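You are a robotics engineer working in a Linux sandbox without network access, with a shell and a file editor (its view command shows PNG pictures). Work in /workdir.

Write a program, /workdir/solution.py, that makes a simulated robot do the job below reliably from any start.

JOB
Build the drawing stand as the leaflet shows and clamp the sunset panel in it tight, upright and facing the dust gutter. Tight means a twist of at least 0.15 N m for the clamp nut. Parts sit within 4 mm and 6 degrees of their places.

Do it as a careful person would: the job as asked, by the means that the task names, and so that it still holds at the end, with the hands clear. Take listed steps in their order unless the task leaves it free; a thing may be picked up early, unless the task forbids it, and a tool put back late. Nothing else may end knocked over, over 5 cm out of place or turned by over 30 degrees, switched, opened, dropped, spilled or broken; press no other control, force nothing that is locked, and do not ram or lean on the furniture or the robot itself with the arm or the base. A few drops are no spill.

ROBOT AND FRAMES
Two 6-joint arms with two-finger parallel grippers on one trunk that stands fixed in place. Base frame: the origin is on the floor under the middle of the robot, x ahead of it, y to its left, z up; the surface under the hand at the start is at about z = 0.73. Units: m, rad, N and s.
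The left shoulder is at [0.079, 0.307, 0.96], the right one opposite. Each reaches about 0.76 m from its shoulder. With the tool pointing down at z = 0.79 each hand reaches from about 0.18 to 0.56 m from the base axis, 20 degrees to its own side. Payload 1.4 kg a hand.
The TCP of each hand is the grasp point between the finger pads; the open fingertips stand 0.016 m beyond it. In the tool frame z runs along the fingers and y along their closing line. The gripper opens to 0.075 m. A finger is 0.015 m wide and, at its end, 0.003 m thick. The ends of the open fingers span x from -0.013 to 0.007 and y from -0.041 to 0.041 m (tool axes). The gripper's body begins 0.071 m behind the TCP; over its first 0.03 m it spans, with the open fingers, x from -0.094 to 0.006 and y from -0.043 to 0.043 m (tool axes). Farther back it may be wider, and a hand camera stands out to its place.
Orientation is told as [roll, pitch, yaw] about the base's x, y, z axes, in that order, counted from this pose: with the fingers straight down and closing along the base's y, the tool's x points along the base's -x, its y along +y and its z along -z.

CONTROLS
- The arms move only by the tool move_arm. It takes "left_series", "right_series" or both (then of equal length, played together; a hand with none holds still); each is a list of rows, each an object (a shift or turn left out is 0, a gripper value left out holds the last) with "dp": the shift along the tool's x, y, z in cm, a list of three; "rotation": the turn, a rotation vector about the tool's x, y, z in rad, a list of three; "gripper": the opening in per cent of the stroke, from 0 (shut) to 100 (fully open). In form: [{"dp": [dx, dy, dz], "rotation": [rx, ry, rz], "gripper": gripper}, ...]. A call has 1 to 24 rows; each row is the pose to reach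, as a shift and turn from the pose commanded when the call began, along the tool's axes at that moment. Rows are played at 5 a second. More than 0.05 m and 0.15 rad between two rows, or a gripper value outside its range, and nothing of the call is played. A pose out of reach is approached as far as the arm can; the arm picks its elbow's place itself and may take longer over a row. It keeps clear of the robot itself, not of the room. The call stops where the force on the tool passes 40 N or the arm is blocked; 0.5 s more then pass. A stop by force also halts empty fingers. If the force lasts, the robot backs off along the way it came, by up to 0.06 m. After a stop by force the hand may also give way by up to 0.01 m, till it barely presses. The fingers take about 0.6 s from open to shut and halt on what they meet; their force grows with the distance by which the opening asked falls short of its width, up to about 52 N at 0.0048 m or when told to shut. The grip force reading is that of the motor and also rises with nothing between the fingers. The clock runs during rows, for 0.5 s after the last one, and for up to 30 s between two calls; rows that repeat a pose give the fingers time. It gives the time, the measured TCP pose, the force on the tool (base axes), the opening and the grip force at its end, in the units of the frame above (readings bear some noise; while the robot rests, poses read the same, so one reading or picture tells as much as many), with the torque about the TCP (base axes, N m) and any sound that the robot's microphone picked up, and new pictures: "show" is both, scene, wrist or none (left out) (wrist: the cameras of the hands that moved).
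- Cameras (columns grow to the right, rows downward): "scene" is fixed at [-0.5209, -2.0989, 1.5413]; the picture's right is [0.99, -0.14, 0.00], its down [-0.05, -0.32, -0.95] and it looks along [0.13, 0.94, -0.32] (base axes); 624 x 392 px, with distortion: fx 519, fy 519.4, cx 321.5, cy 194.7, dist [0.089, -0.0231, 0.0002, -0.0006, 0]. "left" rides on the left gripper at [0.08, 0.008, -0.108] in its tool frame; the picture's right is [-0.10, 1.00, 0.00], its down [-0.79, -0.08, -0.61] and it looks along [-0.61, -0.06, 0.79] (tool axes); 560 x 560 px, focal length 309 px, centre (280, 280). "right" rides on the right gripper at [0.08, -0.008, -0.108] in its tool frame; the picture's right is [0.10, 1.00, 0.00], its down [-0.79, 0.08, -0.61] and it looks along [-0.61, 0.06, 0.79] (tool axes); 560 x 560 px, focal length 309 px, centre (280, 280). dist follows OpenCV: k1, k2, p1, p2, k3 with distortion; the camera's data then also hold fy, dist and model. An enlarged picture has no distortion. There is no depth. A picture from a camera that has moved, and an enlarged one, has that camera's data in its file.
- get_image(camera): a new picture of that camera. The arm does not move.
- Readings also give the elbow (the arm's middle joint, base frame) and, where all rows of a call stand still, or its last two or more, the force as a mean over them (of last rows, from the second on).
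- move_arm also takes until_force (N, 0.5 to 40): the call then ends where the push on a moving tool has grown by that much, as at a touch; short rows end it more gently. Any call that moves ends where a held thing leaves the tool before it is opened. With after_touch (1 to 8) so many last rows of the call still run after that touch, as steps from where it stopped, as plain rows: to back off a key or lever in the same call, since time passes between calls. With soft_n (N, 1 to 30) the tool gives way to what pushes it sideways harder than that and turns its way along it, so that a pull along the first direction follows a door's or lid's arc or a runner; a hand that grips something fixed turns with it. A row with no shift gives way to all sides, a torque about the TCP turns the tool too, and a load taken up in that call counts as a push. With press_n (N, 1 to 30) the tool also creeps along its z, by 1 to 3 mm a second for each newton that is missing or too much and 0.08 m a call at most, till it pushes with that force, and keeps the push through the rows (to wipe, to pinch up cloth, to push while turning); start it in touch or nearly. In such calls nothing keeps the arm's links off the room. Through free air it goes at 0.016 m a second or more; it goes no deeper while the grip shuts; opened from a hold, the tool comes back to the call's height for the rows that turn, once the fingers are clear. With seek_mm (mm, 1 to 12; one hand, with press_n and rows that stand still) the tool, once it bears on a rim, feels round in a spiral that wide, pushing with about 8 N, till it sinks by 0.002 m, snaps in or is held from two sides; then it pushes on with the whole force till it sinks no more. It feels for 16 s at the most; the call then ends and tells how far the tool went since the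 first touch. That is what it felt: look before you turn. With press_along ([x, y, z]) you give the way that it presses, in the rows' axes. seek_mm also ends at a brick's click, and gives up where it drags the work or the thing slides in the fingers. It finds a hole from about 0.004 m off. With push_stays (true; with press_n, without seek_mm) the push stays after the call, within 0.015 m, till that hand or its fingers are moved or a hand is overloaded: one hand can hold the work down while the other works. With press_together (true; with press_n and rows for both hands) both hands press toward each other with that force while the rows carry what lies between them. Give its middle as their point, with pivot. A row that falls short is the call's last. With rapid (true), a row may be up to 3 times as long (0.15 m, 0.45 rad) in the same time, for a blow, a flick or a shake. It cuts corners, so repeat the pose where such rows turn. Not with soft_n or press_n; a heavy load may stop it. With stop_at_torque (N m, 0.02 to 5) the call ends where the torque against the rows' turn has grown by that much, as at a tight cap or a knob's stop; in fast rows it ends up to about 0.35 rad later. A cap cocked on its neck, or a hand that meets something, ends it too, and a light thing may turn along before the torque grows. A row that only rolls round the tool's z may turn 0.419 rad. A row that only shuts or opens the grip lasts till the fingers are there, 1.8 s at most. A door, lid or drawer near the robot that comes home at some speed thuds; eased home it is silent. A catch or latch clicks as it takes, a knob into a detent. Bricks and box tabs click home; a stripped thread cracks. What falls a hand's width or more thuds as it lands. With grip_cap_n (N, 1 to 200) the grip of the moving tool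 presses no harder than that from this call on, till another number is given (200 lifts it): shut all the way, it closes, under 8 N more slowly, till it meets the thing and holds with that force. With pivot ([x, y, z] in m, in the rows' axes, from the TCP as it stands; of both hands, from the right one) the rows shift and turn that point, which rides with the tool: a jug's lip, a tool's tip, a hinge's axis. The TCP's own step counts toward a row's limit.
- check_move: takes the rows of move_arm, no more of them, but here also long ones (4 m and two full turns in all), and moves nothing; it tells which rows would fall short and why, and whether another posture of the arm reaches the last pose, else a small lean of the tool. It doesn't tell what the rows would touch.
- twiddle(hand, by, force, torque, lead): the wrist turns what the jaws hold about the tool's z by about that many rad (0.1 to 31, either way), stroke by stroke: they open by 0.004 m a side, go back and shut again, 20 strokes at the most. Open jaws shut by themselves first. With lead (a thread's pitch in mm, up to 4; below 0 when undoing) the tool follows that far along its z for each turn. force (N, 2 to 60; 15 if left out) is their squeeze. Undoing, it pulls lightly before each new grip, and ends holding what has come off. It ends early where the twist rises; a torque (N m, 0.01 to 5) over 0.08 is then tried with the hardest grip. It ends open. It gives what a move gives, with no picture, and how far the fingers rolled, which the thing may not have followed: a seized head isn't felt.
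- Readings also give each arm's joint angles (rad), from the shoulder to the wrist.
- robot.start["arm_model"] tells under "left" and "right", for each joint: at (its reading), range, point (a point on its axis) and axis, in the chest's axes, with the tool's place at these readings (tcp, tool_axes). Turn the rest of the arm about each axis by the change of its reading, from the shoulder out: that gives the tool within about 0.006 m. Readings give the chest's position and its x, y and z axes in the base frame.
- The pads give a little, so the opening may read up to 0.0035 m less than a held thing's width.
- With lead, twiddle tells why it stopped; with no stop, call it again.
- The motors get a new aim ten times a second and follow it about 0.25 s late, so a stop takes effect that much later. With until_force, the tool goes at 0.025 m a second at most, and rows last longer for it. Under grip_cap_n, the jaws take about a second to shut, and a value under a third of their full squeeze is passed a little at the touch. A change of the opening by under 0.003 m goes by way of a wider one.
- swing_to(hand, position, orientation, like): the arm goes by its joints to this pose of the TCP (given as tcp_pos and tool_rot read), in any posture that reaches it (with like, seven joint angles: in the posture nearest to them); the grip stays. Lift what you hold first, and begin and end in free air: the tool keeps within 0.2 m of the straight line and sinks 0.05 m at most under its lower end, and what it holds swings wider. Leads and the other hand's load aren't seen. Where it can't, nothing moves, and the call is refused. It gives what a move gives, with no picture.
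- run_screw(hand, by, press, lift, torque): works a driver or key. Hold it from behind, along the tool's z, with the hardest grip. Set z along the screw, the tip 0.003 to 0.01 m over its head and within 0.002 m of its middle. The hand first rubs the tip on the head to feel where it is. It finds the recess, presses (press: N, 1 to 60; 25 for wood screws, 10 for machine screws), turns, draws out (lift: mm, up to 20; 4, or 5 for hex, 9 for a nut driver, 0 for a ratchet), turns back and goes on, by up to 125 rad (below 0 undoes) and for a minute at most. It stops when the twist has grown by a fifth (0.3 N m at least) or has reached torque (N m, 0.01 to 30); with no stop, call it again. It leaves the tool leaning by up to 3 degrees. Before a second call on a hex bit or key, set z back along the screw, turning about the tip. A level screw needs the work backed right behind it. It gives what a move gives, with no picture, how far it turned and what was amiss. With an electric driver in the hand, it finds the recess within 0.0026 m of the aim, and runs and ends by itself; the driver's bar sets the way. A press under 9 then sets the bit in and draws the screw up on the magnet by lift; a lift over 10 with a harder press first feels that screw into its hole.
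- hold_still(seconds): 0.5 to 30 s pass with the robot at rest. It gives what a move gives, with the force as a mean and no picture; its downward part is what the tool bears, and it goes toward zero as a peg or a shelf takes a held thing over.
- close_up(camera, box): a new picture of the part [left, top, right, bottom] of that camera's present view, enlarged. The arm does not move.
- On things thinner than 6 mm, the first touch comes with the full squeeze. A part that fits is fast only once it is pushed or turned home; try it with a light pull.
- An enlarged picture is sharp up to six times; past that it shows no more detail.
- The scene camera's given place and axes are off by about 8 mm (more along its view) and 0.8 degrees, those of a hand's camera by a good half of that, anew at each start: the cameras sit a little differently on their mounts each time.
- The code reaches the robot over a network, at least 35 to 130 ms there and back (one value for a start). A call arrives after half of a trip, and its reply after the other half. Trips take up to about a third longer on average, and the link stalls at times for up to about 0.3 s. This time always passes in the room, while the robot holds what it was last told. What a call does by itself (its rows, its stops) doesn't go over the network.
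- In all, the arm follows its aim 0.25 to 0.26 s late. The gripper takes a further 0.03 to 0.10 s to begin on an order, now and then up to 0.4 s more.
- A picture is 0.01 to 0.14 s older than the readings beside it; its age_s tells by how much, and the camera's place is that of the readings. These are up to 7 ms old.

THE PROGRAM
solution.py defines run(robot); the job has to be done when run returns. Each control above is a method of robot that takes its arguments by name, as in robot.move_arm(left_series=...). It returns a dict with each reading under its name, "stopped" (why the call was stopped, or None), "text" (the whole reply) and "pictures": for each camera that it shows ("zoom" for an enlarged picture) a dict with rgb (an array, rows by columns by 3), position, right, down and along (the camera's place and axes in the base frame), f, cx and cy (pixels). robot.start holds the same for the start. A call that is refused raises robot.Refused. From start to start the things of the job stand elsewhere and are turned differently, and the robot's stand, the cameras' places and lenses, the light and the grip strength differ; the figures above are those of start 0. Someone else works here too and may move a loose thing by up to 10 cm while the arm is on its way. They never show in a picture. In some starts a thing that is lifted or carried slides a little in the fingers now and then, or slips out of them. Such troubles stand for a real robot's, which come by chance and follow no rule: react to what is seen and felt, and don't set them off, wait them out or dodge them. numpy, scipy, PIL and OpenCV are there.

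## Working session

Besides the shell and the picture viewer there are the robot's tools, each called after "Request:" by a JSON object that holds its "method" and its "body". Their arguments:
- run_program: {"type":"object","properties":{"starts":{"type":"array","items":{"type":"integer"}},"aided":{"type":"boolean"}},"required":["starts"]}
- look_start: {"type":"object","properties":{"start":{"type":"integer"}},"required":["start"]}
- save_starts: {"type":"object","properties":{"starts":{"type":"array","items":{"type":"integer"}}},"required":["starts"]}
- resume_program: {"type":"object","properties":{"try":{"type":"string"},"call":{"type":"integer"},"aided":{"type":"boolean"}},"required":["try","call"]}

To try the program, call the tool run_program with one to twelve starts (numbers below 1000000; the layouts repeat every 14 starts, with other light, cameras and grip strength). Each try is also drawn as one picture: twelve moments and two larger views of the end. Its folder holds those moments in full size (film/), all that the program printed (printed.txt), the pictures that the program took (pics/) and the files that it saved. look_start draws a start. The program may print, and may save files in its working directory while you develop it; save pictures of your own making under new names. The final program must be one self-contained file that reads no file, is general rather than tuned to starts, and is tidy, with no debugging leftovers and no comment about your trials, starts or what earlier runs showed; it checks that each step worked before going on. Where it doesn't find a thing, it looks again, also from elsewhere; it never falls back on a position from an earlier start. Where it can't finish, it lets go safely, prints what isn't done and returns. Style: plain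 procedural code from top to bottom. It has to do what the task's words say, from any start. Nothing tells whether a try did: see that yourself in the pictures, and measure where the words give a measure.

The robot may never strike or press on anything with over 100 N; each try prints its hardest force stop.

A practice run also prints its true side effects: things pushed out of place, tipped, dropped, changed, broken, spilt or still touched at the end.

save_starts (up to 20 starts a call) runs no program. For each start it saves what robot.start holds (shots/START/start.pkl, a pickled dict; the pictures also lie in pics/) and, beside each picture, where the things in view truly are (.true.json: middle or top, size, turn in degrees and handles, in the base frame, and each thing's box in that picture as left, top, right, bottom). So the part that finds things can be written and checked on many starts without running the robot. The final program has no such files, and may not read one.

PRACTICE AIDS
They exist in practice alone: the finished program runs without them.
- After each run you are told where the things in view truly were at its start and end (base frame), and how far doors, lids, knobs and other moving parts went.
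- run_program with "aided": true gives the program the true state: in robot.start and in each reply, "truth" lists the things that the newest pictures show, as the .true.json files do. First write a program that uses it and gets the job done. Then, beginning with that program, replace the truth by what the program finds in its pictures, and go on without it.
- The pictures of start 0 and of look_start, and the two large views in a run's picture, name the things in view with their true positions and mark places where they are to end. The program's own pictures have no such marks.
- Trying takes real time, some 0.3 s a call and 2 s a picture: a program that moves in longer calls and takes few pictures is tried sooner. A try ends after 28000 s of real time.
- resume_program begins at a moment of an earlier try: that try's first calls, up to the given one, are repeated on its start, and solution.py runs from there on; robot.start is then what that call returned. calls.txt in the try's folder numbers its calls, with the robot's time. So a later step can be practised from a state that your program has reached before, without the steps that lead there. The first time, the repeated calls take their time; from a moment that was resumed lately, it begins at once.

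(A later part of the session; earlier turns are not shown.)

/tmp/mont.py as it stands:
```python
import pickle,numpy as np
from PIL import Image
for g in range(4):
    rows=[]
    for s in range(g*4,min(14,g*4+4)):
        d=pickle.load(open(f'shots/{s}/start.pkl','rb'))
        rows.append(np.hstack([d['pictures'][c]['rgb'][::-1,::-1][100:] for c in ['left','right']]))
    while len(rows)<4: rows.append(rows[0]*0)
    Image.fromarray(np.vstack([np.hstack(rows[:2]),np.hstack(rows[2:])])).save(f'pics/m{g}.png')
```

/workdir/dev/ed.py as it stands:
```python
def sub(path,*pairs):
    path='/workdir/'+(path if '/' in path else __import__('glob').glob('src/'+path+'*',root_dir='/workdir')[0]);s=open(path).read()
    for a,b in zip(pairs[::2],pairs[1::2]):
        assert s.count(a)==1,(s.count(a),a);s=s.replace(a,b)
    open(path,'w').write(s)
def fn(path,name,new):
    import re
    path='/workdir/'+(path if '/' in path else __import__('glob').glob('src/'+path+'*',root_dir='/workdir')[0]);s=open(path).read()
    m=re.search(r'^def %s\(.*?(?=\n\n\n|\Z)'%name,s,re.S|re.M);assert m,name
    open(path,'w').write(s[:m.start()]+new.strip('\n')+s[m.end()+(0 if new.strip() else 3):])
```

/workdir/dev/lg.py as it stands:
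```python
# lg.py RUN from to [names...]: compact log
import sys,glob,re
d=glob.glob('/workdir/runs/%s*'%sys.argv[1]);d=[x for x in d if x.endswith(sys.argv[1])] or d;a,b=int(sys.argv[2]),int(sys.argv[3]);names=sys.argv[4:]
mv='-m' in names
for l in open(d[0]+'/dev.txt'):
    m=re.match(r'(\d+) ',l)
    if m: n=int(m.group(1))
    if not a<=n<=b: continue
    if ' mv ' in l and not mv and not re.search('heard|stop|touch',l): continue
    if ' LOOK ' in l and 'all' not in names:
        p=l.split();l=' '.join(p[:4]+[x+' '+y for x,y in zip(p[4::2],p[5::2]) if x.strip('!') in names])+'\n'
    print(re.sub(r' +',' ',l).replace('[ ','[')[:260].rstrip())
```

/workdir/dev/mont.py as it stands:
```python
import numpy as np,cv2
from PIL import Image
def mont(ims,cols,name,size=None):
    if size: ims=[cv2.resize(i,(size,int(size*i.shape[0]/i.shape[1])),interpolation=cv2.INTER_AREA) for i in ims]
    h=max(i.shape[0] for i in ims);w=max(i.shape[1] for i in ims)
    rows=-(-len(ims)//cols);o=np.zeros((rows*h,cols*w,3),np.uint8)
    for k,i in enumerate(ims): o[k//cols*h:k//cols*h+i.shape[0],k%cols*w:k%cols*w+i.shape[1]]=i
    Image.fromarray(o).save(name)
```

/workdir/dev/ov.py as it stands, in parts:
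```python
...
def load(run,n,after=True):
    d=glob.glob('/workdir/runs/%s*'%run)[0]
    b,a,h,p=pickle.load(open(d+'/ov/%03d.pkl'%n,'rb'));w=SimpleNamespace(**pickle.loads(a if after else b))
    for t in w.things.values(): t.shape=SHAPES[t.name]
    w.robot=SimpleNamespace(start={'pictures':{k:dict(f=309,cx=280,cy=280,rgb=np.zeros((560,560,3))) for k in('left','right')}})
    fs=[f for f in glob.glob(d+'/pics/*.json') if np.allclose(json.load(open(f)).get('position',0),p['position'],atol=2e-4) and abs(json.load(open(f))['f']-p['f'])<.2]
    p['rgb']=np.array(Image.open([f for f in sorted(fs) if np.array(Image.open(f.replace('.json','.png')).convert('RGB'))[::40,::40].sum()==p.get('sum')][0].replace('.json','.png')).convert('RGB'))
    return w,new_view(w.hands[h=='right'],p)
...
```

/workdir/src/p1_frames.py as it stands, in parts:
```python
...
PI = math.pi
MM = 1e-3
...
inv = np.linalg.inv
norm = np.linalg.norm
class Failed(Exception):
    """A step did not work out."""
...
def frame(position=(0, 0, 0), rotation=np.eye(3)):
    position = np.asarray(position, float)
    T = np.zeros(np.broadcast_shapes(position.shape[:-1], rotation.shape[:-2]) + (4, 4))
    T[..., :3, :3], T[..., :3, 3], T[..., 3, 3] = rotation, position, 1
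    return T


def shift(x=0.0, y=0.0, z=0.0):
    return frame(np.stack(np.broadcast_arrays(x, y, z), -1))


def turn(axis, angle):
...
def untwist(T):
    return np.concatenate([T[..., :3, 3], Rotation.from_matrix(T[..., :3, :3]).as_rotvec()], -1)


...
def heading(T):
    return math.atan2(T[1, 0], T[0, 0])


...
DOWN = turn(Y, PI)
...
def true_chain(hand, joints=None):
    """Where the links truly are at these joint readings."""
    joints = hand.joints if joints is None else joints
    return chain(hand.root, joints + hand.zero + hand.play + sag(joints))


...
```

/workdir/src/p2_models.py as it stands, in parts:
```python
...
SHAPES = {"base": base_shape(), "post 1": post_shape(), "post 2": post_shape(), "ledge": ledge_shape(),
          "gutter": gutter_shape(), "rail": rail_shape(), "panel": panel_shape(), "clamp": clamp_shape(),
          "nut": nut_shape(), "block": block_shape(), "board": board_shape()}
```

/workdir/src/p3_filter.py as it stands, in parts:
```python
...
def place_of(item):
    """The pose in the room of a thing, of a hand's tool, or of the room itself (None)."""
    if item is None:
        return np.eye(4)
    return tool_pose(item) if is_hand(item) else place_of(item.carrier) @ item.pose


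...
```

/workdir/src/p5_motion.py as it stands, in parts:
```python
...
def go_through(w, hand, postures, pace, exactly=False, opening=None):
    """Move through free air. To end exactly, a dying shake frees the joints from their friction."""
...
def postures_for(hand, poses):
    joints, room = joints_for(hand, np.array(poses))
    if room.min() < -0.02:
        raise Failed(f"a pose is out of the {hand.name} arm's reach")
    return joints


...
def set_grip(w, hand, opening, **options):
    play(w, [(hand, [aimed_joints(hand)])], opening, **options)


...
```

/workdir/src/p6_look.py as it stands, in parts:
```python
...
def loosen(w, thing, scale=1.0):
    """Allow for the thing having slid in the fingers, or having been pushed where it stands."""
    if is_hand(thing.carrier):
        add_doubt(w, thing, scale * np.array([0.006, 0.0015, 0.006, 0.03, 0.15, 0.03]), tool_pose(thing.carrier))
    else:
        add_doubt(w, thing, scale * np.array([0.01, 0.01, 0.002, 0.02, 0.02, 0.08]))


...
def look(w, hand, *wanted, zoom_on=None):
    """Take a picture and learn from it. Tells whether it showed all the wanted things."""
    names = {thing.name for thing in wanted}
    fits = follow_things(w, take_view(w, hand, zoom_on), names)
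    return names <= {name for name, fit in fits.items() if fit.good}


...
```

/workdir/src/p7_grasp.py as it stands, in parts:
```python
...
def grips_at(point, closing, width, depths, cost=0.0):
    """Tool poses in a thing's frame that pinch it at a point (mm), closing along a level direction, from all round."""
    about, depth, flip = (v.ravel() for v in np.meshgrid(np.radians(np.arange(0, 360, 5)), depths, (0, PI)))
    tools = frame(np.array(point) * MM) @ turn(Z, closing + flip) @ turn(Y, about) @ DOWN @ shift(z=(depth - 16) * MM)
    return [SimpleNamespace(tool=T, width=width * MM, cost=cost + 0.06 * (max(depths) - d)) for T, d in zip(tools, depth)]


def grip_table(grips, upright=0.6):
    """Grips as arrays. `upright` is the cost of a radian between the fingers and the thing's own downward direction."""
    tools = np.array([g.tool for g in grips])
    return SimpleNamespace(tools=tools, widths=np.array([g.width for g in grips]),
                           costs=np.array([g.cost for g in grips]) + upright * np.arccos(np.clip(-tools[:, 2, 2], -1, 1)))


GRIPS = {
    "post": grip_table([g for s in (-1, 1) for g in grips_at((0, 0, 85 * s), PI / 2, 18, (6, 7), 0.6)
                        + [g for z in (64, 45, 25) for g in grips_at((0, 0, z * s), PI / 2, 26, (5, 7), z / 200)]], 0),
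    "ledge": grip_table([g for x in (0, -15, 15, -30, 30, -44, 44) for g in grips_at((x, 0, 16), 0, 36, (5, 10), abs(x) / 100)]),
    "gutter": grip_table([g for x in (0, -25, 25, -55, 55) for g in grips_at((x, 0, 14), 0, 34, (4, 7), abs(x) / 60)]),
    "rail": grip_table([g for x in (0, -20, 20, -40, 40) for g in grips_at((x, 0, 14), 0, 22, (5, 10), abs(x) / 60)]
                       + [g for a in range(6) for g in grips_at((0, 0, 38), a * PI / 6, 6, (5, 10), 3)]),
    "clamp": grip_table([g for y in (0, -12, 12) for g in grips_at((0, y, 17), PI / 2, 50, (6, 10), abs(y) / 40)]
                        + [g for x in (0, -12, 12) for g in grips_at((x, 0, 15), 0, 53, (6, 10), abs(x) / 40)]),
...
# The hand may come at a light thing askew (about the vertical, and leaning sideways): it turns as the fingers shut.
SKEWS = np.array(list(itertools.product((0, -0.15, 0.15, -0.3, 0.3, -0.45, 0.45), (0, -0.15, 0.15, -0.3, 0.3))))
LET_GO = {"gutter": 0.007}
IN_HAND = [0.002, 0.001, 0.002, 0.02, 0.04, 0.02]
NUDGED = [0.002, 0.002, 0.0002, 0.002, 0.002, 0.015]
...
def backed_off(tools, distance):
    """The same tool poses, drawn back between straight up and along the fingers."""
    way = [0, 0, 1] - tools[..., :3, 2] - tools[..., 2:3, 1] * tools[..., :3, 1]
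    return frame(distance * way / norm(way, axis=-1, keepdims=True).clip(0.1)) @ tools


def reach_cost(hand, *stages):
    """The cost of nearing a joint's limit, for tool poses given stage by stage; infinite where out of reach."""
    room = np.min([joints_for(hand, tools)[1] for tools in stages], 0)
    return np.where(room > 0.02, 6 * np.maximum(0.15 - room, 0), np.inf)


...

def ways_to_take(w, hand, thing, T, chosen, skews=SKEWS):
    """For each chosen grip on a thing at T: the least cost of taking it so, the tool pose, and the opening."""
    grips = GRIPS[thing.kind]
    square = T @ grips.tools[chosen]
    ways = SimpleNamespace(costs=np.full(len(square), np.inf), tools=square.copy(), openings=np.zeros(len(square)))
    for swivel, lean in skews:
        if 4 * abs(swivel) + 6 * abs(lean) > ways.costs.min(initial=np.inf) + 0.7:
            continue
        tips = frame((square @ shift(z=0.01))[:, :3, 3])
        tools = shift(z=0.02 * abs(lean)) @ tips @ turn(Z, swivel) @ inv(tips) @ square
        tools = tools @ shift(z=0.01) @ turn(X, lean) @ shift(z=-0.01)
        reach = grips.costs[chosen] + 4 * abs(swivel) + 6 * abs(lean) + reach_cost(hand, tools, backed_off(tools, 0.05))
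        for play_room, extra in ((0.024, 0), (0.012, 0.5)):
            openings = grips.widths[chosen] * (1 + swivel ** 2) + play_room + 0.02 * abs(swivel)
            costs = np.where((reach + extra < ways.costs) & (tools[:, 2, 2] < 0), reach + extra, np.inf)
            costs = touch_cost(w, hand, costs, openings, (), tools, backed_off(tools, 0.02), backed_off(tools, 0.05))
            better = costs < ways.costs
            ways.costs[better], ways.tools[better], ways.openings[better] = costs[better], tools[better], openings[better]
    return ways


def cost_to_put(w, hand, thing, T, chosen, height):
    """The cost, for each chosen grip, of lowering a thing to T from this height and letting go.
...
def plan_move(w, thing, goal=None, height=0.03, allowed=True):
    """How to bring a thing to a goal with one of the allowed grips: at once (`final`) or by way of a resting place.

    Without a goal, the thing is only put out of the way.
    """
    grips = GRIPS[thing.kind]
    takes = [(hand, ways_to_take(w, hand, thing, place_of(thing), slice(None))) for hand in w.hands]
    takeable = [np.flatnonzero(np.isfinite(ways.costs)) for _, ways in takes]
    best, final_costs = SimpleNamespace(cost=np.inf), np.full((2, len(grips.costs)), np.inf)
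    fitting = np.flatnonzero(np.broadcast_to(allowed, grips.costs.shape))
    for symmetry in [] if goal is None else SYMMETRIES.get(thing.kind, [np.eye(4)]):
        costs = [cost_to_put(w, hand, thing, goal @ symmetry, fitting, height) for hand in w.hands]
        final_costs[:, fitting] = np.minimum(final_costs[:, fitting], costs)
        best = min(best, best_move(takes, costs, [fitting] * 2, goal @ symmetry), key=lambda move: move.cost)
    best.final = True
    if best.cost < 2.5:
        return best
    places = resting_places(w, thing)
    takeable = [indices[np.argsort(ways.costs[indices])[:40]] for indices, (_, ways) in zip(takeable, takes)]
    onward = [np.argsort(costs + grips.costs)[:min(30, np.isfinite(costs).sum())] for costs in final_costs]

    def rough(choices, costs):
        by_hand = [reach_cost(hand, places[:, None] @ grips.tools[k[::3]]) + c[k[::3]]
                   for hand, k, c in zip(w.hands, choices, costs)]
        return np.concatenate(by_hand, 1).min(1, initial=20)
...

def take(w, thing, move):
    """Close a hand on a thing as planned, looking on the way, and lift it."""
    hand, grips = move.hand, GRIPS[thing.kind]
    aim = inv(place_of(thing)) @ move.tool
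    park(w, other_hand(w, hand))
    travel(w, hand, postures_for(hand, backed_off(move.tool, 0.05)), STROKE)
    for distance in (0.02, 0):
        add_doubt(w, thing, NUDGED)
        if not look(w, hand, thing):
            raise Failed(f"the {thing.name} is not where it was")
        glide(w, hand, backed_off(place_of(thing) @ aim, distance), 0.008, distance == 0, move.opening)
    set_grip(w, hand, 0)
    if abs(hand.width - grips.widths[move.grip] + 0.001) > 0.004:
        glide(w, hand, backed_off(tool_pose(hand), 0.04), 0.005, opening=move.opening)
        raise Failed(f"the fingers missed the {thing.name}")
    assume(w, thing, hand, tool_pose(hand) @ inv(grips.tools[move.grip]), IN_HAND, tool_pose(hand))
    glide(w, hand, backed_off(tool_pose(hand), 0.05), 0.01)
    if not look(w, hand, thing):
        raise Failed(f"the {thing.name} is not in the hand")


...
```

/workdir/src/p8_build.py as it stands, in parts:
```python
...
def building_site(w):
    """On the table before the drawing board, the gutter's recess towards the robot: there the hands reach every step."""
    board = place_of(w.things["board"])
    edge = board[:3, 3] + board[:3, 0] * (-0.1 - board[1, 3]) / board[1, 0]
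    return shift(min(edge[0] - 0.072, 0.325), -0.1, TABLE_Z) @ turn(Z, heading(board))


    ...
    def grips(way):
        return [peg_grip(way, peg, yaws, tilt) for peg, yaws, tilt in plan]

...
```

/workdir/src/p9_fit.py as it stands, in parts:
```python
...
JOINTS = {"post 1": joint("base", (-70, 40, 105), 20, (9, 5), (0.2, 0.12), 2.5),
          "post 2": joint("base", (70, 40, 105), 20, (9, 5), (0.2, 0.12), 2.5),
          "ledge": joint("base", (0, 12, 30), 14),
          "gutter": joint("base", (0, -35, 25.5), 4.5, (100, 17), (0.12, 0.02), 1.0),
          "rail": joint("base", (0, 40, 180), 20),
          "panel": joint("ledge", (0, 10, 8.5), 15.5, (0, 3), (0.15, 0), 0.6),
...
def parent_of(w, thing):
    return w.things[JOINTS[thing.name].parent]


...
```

View /workdir/runs/024_start4/film.png

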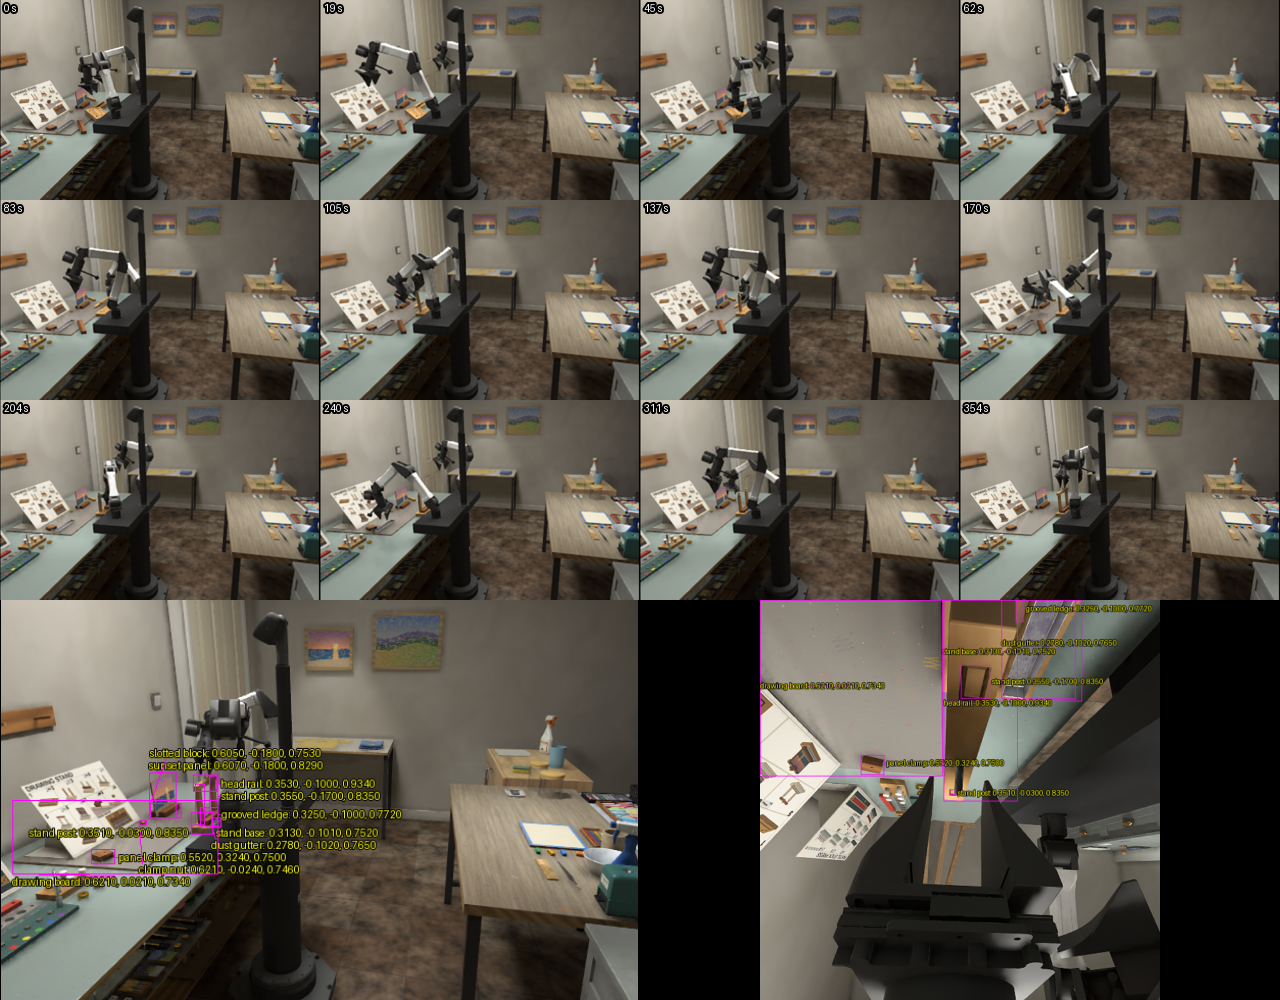

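```bash
cd /workdir && python dev/lg.py 024_start11 169 178 gutter -m; python dev/lg.py 024_start4 131 165 gutter base -m; cd dev; python ov.py 024_start4 140 145 151 152 -s 640
```

```text
169 LOOK l f763
169 released [0.2 -0.2 0. 0.1 -0.2 0. 0.1 -0. 0.1 0.2 -0. 0.1]
169 CHECKPOINT ledge real 417s
170 mv r21 p[279.2 -379.7 1070.3] F[0.1 -0.3 -0.4] M[-0.03, -0.05, -0.03] w48.6 g0
171 mv r1 p[278.7 -379.6 1070.6] F[0.3 0. 1.4] M[0.02, 0.0, 0.02] w74.5 g0
172 mv l8 p[549.6 262.8 818.3] F[-5.4 0.3 -0.3] M[-0.06, -0.05, 0.0] w74.5 g0
173 LOOK l f309 gutter 89,63/1/75
174 mv l5 p[550.6 259. 786.7] F[-3.7 0.6 0.6] M[-0.01, 0.01, 0.02] w57.6 g0
175 LOOK l f309 gutter 85,63/1/78
176 mv l11 p[554.5 254.9 767.2] F[0.7 -0.1 0.2] M[0.0, 0.04, 0.01] w57.6 g0
177 mv l1 p[553.4 255. 766.2] F[1. 0.6 0. ] M[-0.03, 0.01, 0.01] w33.5 g60
178 mv l6 p[545. 264.9 811.5] F[0.5 -0.4 -0.5] M[0.02, -0.01, -0.01] w0.0 g41 stopped in row 6 (left hand): the held thing left the tool; the commanded pose is now the measured one stopped in row 6 (left hand): the held thing left the tool; the commanded pose
178 Traceback (most recent call last):
 File "solution.py", line 1509, in run
 try: experiment(robot)
 ~~~~~~~~~~^^^^^^^
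 File "solution.py", line 1532, in experiment
 for n in ['post 1','post 2','ledge','gutter','rail']: do(w,n)
 ~~^^^^^
 File "solution.py", line 1523, in do
 take(w,t,m)
 ~~~~^^^^^^^
 File "solution.py", line 1173, in take
 glide(w, hand, backed_off(tool_pose(hand), 0.05), 0.01)
 ~~~~~^^^^^^^^^^^^^^^^^^^^^^^^^^^^^^^^^^^^^^^^^^^^^^^^^^
 File "solution.py", line 828, in glide
 go_through(w, hand, postures_for(hand, straight(tool_pose(hand), T)), pace, exactly, opening)
 ~~~~~~~~~~^^^^^^^^^^^^^^^^^^^^^^^^^^^^^^^^^^^^^^^^^^^^^^^^^^^^^^^^^^^^^^^^^^^^^^^^^^^^^^^^^^^
 File "solution.py", line 799, in go_through
 raise Failed(f"the {hand.name} arm did not get there ({stopped or 'it fell short'})")
<run_path>.Failed: the left arm did not get there (stopped in row 6 (left hand): the held thing left the tool; the commanded pose is now the measured one)

131 mv r7 p[277.3 -380.3 1072.2] F[-0.1 0. -1.9] M[0.03, -0.04, 0.02] w75.0 g0
132 mv l24 p[474.2 289.1 819.4] F[-1.7 -1. 0.8] M[0.03, 0.02, 0.05] w48.5 g0
133 mv l1 p[474.3 289.5 818. ] F[-1.3 0.2 1.2] M[0.0, -0.02, 0.01] w74.5 g0
134 LOOK l f309 base 94,90/3/36 gutter 96,72/1/76
135 mv l6 p[472.6 283.7 784.3] F[-0.3 -0.7 1.7] M[0.01, 0.05, 0.01] w57.5 g0
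136 LOOK l f309 gutter 84,72/0/79
137 mv l11 p[472.8 278. 762.1] F[-0.2 -0.6 0. ] M[0.01, 0.02, 0.02] w57.5 g0
138 mv l1 p[473.6 278.4 762.9] F[-0.9 0.2 -0.1] M[0.0, 0.0, 0.02] w33.6 g53
139 mv l6 p[471.1 289.8 809.3] F[0.7 -0.3 -1.9] M[0.02, 0.0, 0.04] w33.6 g53
140 LOOK l f309 base 93,89/0/43 gutter 100,90/2/69
140 in hand [-1.6 -0.1 1. 4.5 -5.8 -15.5] [-5.1 0. 24.9 0. -436.3 0. ] 0.4417993877991493 True
140 CHECKPOINT tookgutter real 330s
141 mv l24 p[278.4 -72.5 961.4] F[-0.3 0. 1. ] M[0.01, 0.04, -0.03] w33.6 g52
142 mv l6 p[272.9 -103.7 812.3] F[-1.1 2. 0.6] M[0.02, 0.01, -0.01] w33.6 g53
143 LOOK l f309 gutter 81,78/1/70
144 mv l9 p[271.9 -104. 802.2] F[-1.1 1.5 -0.2] M[-0.01, -0.02, 0.01] w33.6 g53
145 mv r18 p[302. -230.5 851.3] F[-1.7 0.7 0. ] M[-0.06, 0.03, 0.02] w75.0 g0
146 LOOK l f309 base 90,66/1/33 gutter 80,78/0/70
147 LOOK r f952 base 98,89/2/65 gutter 73,54/1/86
148 mv l13 p[271. -100.8 796.4] F[1.2 -1.6 -0.6] M[0.0, 0.0, 0.0] w33.6 g53
149 mv l8 p[271.9 -103.6 799. ] F[-0.1 0.4 -0.3] M[0.01, -0.03, -0.01] w33.6 g52
150 mv l8 p[271.3 -102.9 798.7] F[0.9 1.5 -1. ] M[0.03, 0.02, -0.02] w33.6 g53
151 LOOK l f309 base 100,66/3/31 gutter 78,75/0/70
152 LOOK r f957 base 100,94/0/39 gutter 93,89/1/88
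152 miss [-1.8 6.3 2.7 -1.8 6.1 2.6 -2.7 6.1 0.8 -2.7 6.3 1. ]
153 mv l8 p[272.1 -108.8 797.7] F[0.3 -0.1 -0.7] M[-0.01, -0.01, -0.02] w33.6 g53
154 mv l8 p[273.6 -109.9 798.1] F[0.3 -0.1 -1.1] M[0.02, -0.02, -0.01] w33.6 g53
155 mv l8 p[271.4 -106.2 795.2] F[0.8 -0.3 -1.5] M[0.04, -0.02, 0.0] w33.6 g52
156 mv l8 p[272.7 -108.7 796.7] F[0.6 -0.2 -2.2] M[-0.03, -0.01, -0.06] w33.6 g52
157 LOOK l f309 base 100,75/1/30 gutter 82,79/2/67
158 LOOK r f957 base 100,94/0/46 gutter 94,91/0/87
158 miss [-0.7 -0. -0.2 -0.7 0.1 0.1 0.1 0.2 0.2 0.2 0. -0.1]
159 mv l24 p[272.2 -109.1 785.5] F[1.6 -1.7 0.8] M[-0.19, 0.03, 0.01] w33.6 g52
159 lowered [1 -1] [-1.5 -0.4 0.3 -1.6 -0.4 0.5 -1.6 0. -1.1 -1.5 0. -1.3]
160 mv l7 p[272.5 -108.7 785.5] F[-0.7 -0.8 -0.1] M[-0.08, -0.01, -0.03] w33.6 g53
161 mv l3 p[273.4 -108.2 784.8] F[1.6 -1.5 3.5] M[0.08, 0.08, -0.03] w33.4 g52
161 home [-2.3 0.6 -0. -2.4 0.6 0. -2.4 1. -2. -2.3 1. -2. ]
162 mv l1 p[272.1 -107.6 784.7] F[-0.8 1.8 1.8] M[-0.02, 0.02, 0.0] w41.4 g0
163 mv l6 p[270.3 -97.9 821.7] F[0.4 -0.1 -2. ] M[-0.08, 0.0, -0.03] w41.4 g0
164 LOOK l f309 base 78,60/16/42 gutter 83,80/4/78
165 LOOK r f907 base 72,65/16/83 gutter 92,89/4/79
165 released [-0.1 0.2 -1.3 0.2 0.2 -1.2 0.2 -1.6 -0.6 -0.1 -1.6 -0.8]
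165 CHECKPOINT gutter real 403sTraceback (most recent call last):
  File "/workdir/dev/ov.py", line 21, in <module>
    w,v=load(sys.argv[1],int(n));im=cv2.resize(v.picture['rgb'],None,fx=2,fy=2,interpolation=cv2.INTER_CUBIC) if raw else overlay(w,v)
        ~~~~^^^^^^^^^^^^^^^^^^^^
  File "/workdir/dev/ov.py", line 7, in load
    b,a,h,p=pickle.load(open(d+'/ov/%03d.pkl'%n,'rb'));w=SimpleNamespace(**pickle.loads(a if after else b))
                        ~~~~^^^^^^^^^^^^^^^^^^^^^^^^^
FileNotFoundError: [Errno 2] No such file or directory: '/workdir/runs/024_start4/ov/145.pkl'
```

View /workdir/tmp/a.png

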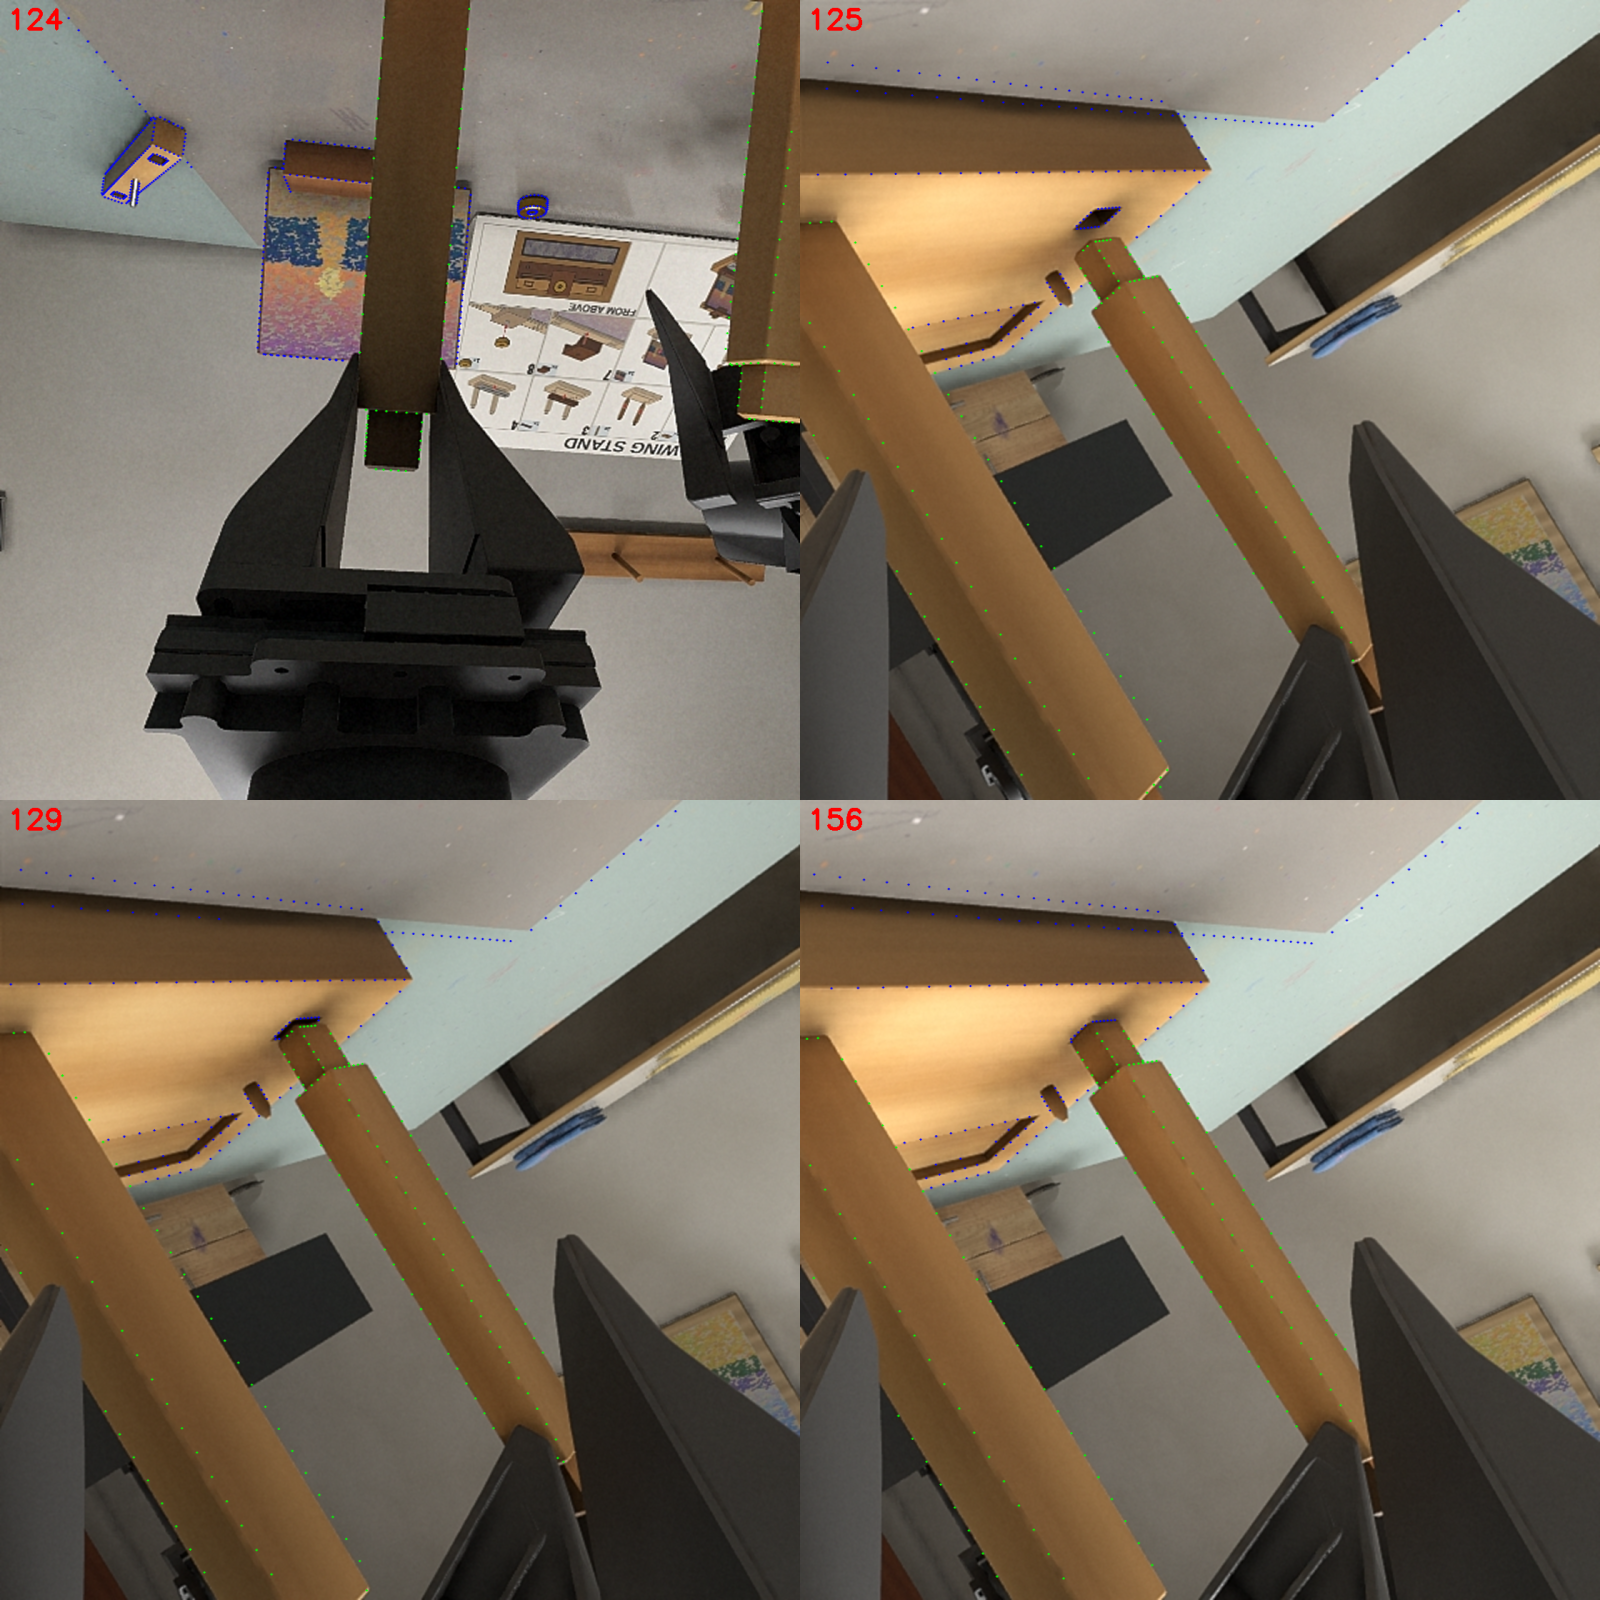

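```bash
cd /workdir/dev; python ov.py 024_start4 136 140 158 165 -s 700
```

```text
(no output)
```

View /workdir/tmp/a.png

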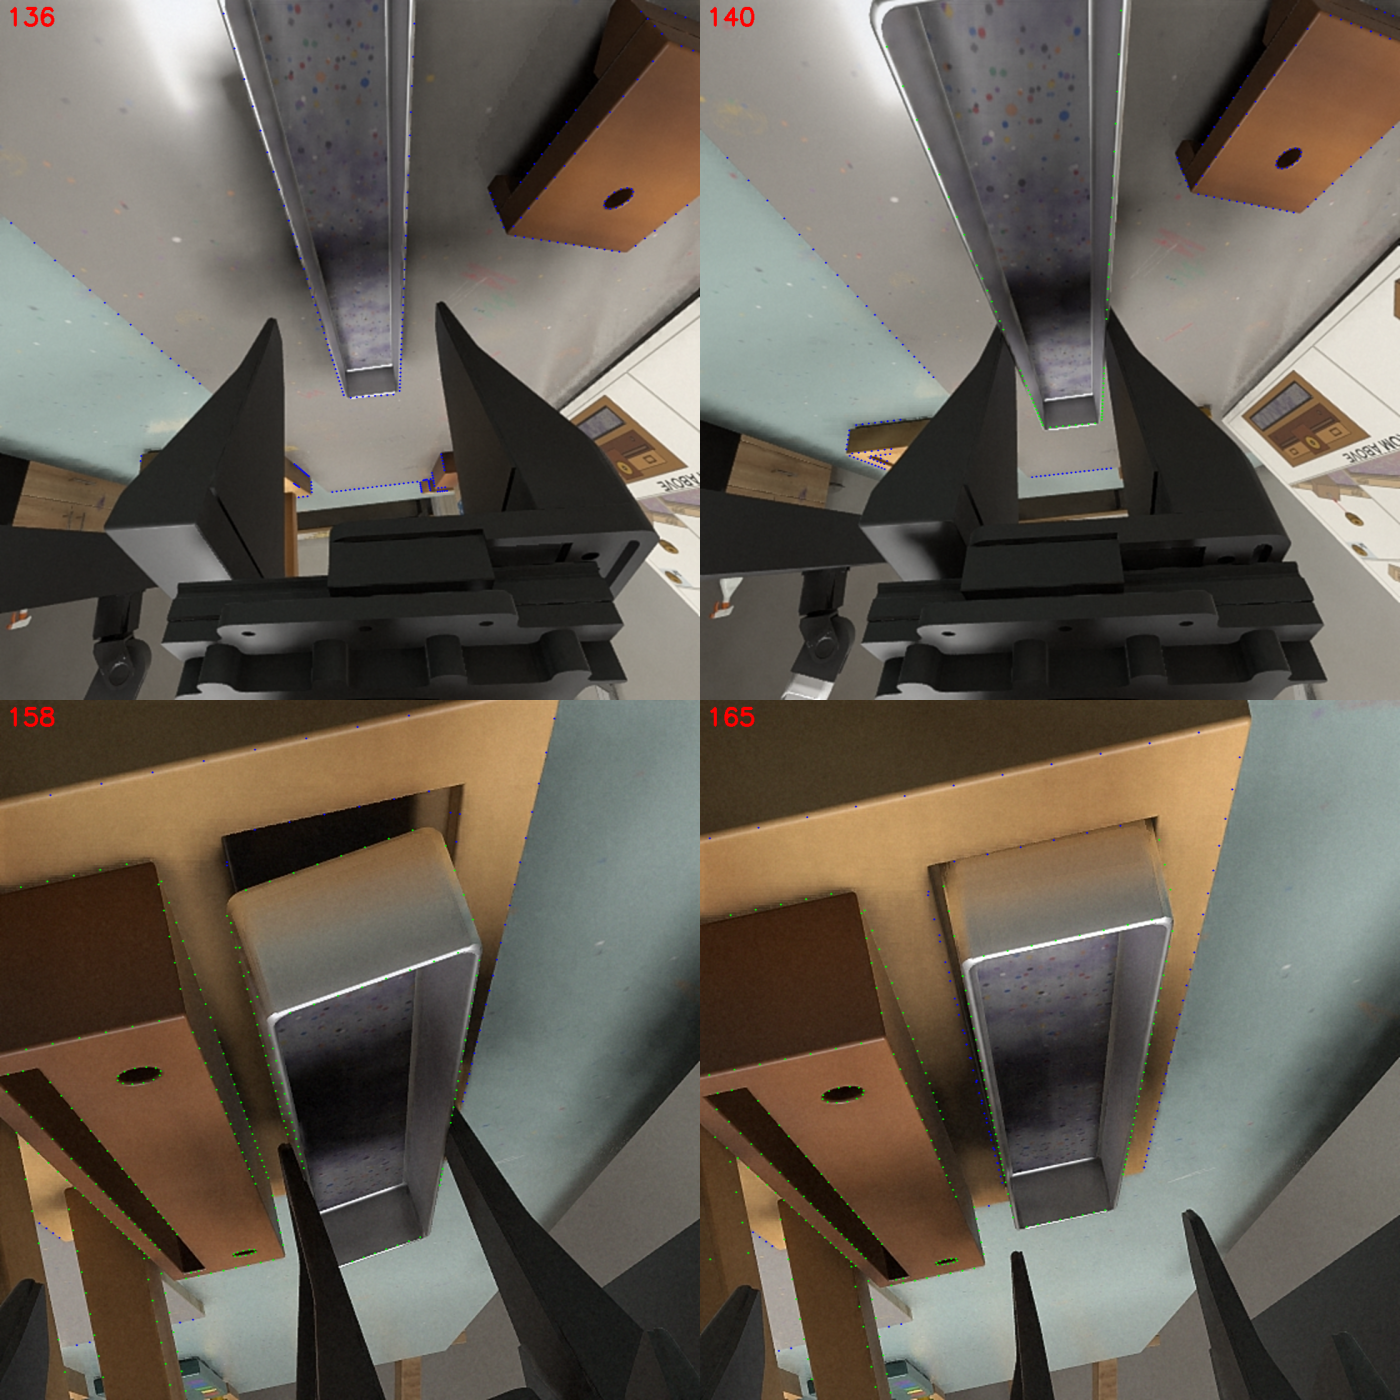

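```bash
cd /workdir/dev; cat >> common.py <<'EOF'
def world(s):
    w=pickle.load(open('/workdir/tmp/w%d.pkl'%s,'rb'))
    for t in w.things.values(): t.shape=SHAPES[t.name]
    w.robot=SimpleNamespace(start={'pictures':{k:dict(f=309,cx=280,cy=280,rgb=np.zeros((560,560,3))) for k in('left','right')}})
    return w
def built(w,upto):
    T=w.things;T['base'].pose=building_site(w)
    for n in JOINTS:
        if n==upto: break
        T[n].carrier=parent_of(w,T[n]);T[n].pose=JOINTS[n].seat
    return w
EOF
cat > t_panel.py <<'EOF'
from common import *
G=[(s,z,a,f) for s in(-1,1) for z in (60,80,100,120) for a in range(30,121,10) for f in (0,1)]
GRIPS['panel']=g=grip_table([SimpleNamespace(tool=shift(s*.09,0,z*MM)@turn(Y,s*np.radians(a))@turn(Z,f*PI)@DOWN@shift(z=.002),width=.006,cost=0) for s,z,a,f in G],0)
LET_GO['panel']=0
for s in range(14):
    w=built(world(s),'panel');t=w.things['panel'];P=place_of(t);goal=place_of(w.things['ledge'])@JOINTS['panel'].seat@turn(X,.03)
    print('start',s,P[:3,3],np.degrees(heading(P)).round())
    for hand in w.hands:
        put=cost_to_put(w,hand,t,goal,slice(None),.03)
        sq=P@g.tools;tips=frame(sq[:,:3,3]);c=frame(P[:3,3]);A=np.arange(-.8,.81,.025)
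        def least(f):
            ok=np.array([np.isfinite(f(a)) for a in A]);return np.where(ok,abs(A)[:,None],9).min(0)
        sk=least(lambda a:reach_cost(hand,tips@turn(Z,a)@inv(tips)@sq,tips@turn(Z,a)@inv(tips)@sq@shift(z=-.03)))
        th=least(lambda a:reach_cost(hand,c@turn(Z,a)@inv(c)@sq,shift(z=.03)@c@turn(Z,a)@inv(c)@sq))
        k=np.argsort(np.where(np.isfinite(put),0,99)+sk+th)[:3]
        print('  ',hand.name,np.isfinite(put).sum(),*['%s sk%.0f th%.0f put%.1f'%(G[i],np.degrees(sk[i]),np.degrees(th[i]),put[i]) for i in k])
EOF
OMP_NUM_THREADS=1 python t_panel.py
```

```text
start 0 [ 0.65 -0.22  0.74] -90.0
   left 3 (-1, 80, 80, 0) sk39 th21 put0.0 (-1, 60, 80, 0) sk40 th21 put0.0 (-1, 60, 70, 0) sk516 th29 put0.0
   right 16 (1, 60, 70, 1) sk26 th20 put0.7 (1, 80, 60, 0) sk29 th21 put0.0 (1, 60, 60, 0) sk29 th21 put0.0
start 1 [ 0.61 -0.18  0.75] -90.0
   left 3 (-1, 60, 80, 0) sk4 th3 put0.0 (-1, 80, 80, 0) sk4 th3 put0.0 (-1, 60, 70, 0) sk10 th7 put0.0
   right 15 (1, 80, 60, 0) sk17 th13 put0.0 (1, 80, 70, 0) sk17 th13 put0.0 (1, 80, 50, 0) sk17 th13 put0.0
start 2 [ 0.61 -0.14  0.75] -90.0
   left 3 (-1, 60, 80, 0) sk0 th0 put0.0 (-1, 80, 80, 0) sk0 th0 put0.0 (-1, 60, 70, 0) sk4 th4 put0.0
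   right 15 (1, 60, 30, 0) sk4 th3 put0.0 (1, 60, 40, 0) sk6 th3 put0.0 (1, 80, 40, 0) sk6 th4 put0.0
start 3 [ 0.66 -0.12  0.75] -91.0
   left 3 (-1, 60, 80, 0) sk10 th7 put0.0 (-1, 80, 80, 0) sk10 th7 put0.0 (-1, 60, 70, 0) sk16 th10 put0.0
   right 16 (1, 60, 70, 1) sk16 th13 put0.6 (1, 80, 60, 0) sk19 th14 put0.0 (1, 60, 60, 0) sk19 th14 put0.0
start 4 [ 0.61 -0.18  0.75] -88.0
   left 3 (-1, 60, 80, 0) sk0 th0 put0.0 (-1, 60, 70, 0) sk0 th0 put0.0 (-1, 80, 80, 0) sk0 th0 put0.0
   right 15 (1, 80, 40, 0) sk19 th13 put0.0 (1, 60, 30, 0) sk19 th13 put0.0 (1, 60, 50, 0) sk19 th13 put0.0
start 5 [ 0.61 -0.28  0.75] -90.0
   left 3 (-1, 80, 80, 0) sk17 th10 put0.0 (-1, 60, 80, 0) sk19 th11 put0.0 (-1, 60, 70, 0) sk27 th16 put0.0
   right 15 (1, 60, 40, 0) sk24 th17 put0.0 (1, 60, 50, 0) sk24 th17 put0.0 (1, 80, 40, 0) sk26 th17 put0.0
start 6 [ 0.57 -0.29  0.75] -93.0
   left 3 (-1, 60, 80, 0) sk9 th6 put0.0 (-1, 80, 80, 0) sk9 th6 put0.0 (-1, 60, 70, 0) sk16 th10 put0.0
   right 16 (1, 80, 30, 0) sk11 th7 put0.0 (1, 60, 30, 0) sk11 th7 put0.0 (1, 60, 40, 0) sk13 th9 put0.0
start 7 [ 0.61 -0.18  0.75] -90.0
   left 3 (-1, 60, 80, 0) sk4 th3 put0.0 (-1, 80, 80, 0) sk4 th3 put0.0 (-1, 60, 70, 0) sk10 th7 put0.0
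   right 15 (1, 60, 50, 0) sk13 th9 put0.0 (1, 60, 30, 0) sk13 th9 put0.0 (1, 60, 40, 0) sk13 th9 put0.0
start 8 [ 0.67 -0.07  0.75] -91.0
   left 3 (-1, 80, 80, 0) sk7 th6 put0.0 (-1, 60, 80, 0) sk9 th6 put0.0 (-1, 60, 70, 0) sk13 th9 put0.0
   right 16 (1, 60, 70, 1) sk14 th11 put0.6 (1, 60, 70, 0) sk516 th11 put0.0 (1, 80, 70, 0) sk516 th11 put0.0
start 9 [ 0.65 -0.14  0.75] -92.0
   left 3 (-1, 80, 80, 0) sk19 th11 put0.0 (-1, 60, 80, 0) sk20 th13 put0.0 (-1, 60, 70, 0) sk26 th16 put0.0
   right 15 (1, 80, 70, 0) sk14 th10 put0.0 (1, 100, 70, 0) sk14 th10 put0.0 (1, 60, 70, 0) sk14 th11 put0.0
start 10 [ 0.66 -0.12  0.75] -90.0
   left 3 (-1, 60, 80, 0) sk11 th7 put0.0 (-1, 80, 80, 0) sk11 th7 put0.0 (-1, 60, 70, 0) sk17 th11 put0.0
   right 15 (1, 80, 70, 0) sk516 th16 put0.0 (1, 100, 70, 0) sk516 th16 put0.0 (1, 60, 70, 0) sk516 th17 put0.0
start 11 [ 0.61 -0.23  0.75] -90.0
   left 2 (-1, 80, 80, 0) sk4 th3 put0.0 (-1, 60, 70, 0) sk11 th7 put0.0 (-1, 120, 90, 0) sk1 th1 putinf
   right 16 (1, 60, 30, 0) sk20 th13 put0.0 (1, 60, 40, 0) sk20 th13 put0.0 (1, 60, 50, 0) sk20 th14 put0.0
start 12 [ 0.65 -0.22  0.74] -90.0
   left 3 (-1, 80, 80, 0) sk34 th20 put0.0 (-1, 60, 80, 0) sk36 th20 put0.0 (-1, 60, 70, 0) sk516 th26 put0.0
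   right 15 (1, 80, 70, 0) sk24 th20 put0.0 (1, 100, 70, 0) sk24 th20 put0.0 (1, 100, 60, 0) sk26 th20 put0.0
start 13 [ 0.67 -0.14  0.75] -89.0
   left 3 (-1, 60, 80, 0) sk11 th7 put0.0 (-1, 80, 80, 0) sk11 th7 put0.0 (-1, 60, 70, 0) sk17 th11 put0.0
   right 15 (1, 80, 60, 0) sk21 th17 put0.0 (1, 60, 60, 0) sk23 th17 put0.0 (1, 100, 60, 0) sk23 th17 put0.0
```

```bash
cd /workdir/dev; python - <<'EOF'
from ed import *
sub('p7','''    "clamp": grip_table(''','''    "panel": grip_table([g for x in (-80, 80) for z in (55, 70, 85, 100) for g in grips_at((x, 0, z), 0, 6, (5, 8))], 0),
    "clamp": grip_table(''',
'''(0, -0.15, 0.15, -0.3, 0.3))))
LET_GO = {"gutter": 0.007}''','''(0, -0.15, 0.15, -0.3, 0.3))))
PANEL_SKEWS = np.array([(s * swivel, 0) for swivel in np.arange(0, 0.66, 0.05) for s in (-1, 1)])
LET_GO = {"gutter": 0.007, "panel": 0.0}''',
'''    takes = [(hand, ways_to_take(w, hand, thing, place_of(thing), slice(None))) for hand in w.hands]''',
'''    skews = PANEL_SKEWS if thing.kind == "panel" else SKEWS
    takes = [(hand, ways_to_take(w, hand, thing, place_of(thing), slice(None), skews)) for hand in w.hands]''',
'chosen, skews=SKEWS):','chosen, skews):',
'''    if best.cost < 2.5:
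        return best''','''    if best.cost < (np.inf if thing.kind == "panel" else 2.5):
        return best
    if thing.kind == "panel":
        raise Failed("no hand can bring the panel from where it is to the stand")''',
'''def take(w, thing, move):''','''def drawn_into_reach(hand, T, grip):
    """The posture that grips the panel squarely once its side edge has been drawn round as little as is needed."""
    hinge = frame((T @ shift(-grip[0, 3]))[:3, 3])
    tools = hinge @ turn(Z, 0.6 * PANEL_SKEWS[:, 0]) @ inv(hinge) @ T @ grip
    costs = reach_cost(hand, tools, backed_off(tools, 0.05)) + 8 * abs(PANEL_SKEWS[:, 0])
    if not np.isfinite(costs.min()):
        raise Failed("the panel is too far away")
    return postures_for(hand, tools[costs.argmin()])


def take(w, thing, move):''',
'''    set_grip(w, hand, 0)
    if abs(''','''    if thing.kind == "panel":
        go_through(w, hand, [drawn_into_reach(hand, place_of(thing), grips.tools[move.grip])], 0.004, True, 0.022)
    set_grip(w, hand, 0)
    if abs(''',
'''    if not look(w, hand, thing):
        raise Failed(f"the {thing.name} is not in the hand")''','''    if not look(w, hand, thing):
        loosen(w, thing, 0.5)''')
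sub('p9','''    if not look(w, hand, thing):
        raise Failed(f"the {thing.name} is no longer held as it was")
''','''    look(w, hand, thing)
''')
EOF
cat > t_plan.py <<'EOF'
from common import *
names=[a for a in sys.argv[1:] if not a.isdigit()] or list(JOINTS)
for s in [int(a) for a in sys.argv[1:] if a.isdigit()] or range(14):
    print('start',s)
    for n in names:
        w=built(world(s),n);t=w.things[n]
        for k in range(3):
            t0=time.time();g=GRIPS[t.kind]
            try: m=plan_move(w,t,place_of(parent_of(w,t))@JOINTS[n].seat,JOINTS[n].entry+.018,allowed=(g.tools[:,2,2]<-.999) if n=='nut' else (g.widths>.01)|(n=='panel'))
            except Failed as e: print('  ',n,e);break
            G=g.tools[m.grip];sk=untwist(inv(place_of(t)@G)@m.tool)[3:]
            print('  ',n,m.hand.name,'final' if m.final else 'stage %s'%m.goal[:2,3],'cost %.1f'%m.cost,'at',G[:3,3]*1e3,'tilt %.0f'%np.degrees(np.arctan2(-G[2,0],-G[2,2])),'skew %.2f'%norm(sk),'%.1fs'%(time.time()-t0),
              'drawn %.2f'%norm(untwist(inv(place_of(t)@G)@true_chain(m.hand,drawn_into_reach(m.hand,place_of(t),G))[6])[3:]) if n=='panel' else '')
            if m.final: break
            t.pose=m.goal
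EOF
OMP_NUM_THREADS=1 python t_plan.py panel | paste - -
```

```text
start 0	   panel right final cost 2.4 at [86.55  0.   59.59] tilt -55 skew 0.50 1.9s drawn 0.36
start 1	   panel left final cost 1.1 at [-90.63   0.    72.85] tilt 75 skew 0.15 1.6s drawn 0.09
start 2	   panel right final cost 0.6 at [86.13  0.   60.14] tilt -50 skew 0.15 1.5s drawn 0.09
start 3	   panel right final cost 1.8 at [87.25  0.   58.38] tilt -65 skew 0.30 1.3s drawn 0.24
start 4	   panel left final cost 0.8 at [-90.63   0.    72.85] tilt 75 skew 0.00 1.8s drawn 0.00
start 5	   panel right final cost 1.9 at [86.55  0.   59.59] tilt -55 skew 0.45 2.8s drawn 0.30
start 6	   panel right final cost 1.2 at [86.13  0.   60.14] tilt -50 skew 0.30 4.0s drawn 0.21
start 7	   panel left final cost 1.0 at [-90.63   0.    72.85] tilt 75 skew 0.15 2.7s drawn 0.09
start 8	   panel left final cost 1.4 at [-90.63   0.    72.85] tilt 75 skew 0.25 1.8s drawn 0.12
start 9	   panel right final cost 1.2 at [86.13  0.   60.14] tilt -50 skew 0.30 2.4s drawn 0.18
start 10	   panel left final cost 1.5 at [-90.63   0.    72.85] tilt 75 skew 0.30 1.8s drawn 0.15
start 11	   panel right final cost 1.6 at [86.13  0.   60.14] tilt -50 skew 0.40 2.7s drawn 0.24
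start 12	   panel right final cost 1.9 at [87.25  0.   73.38] tilt -65 skew 0.45 1.9s drawn 0.33
start 13	   panel right final cost 2.0 at [87.52  0.   72.74] tilt -70 skew 0.35 1.4s drawn 0.27
```

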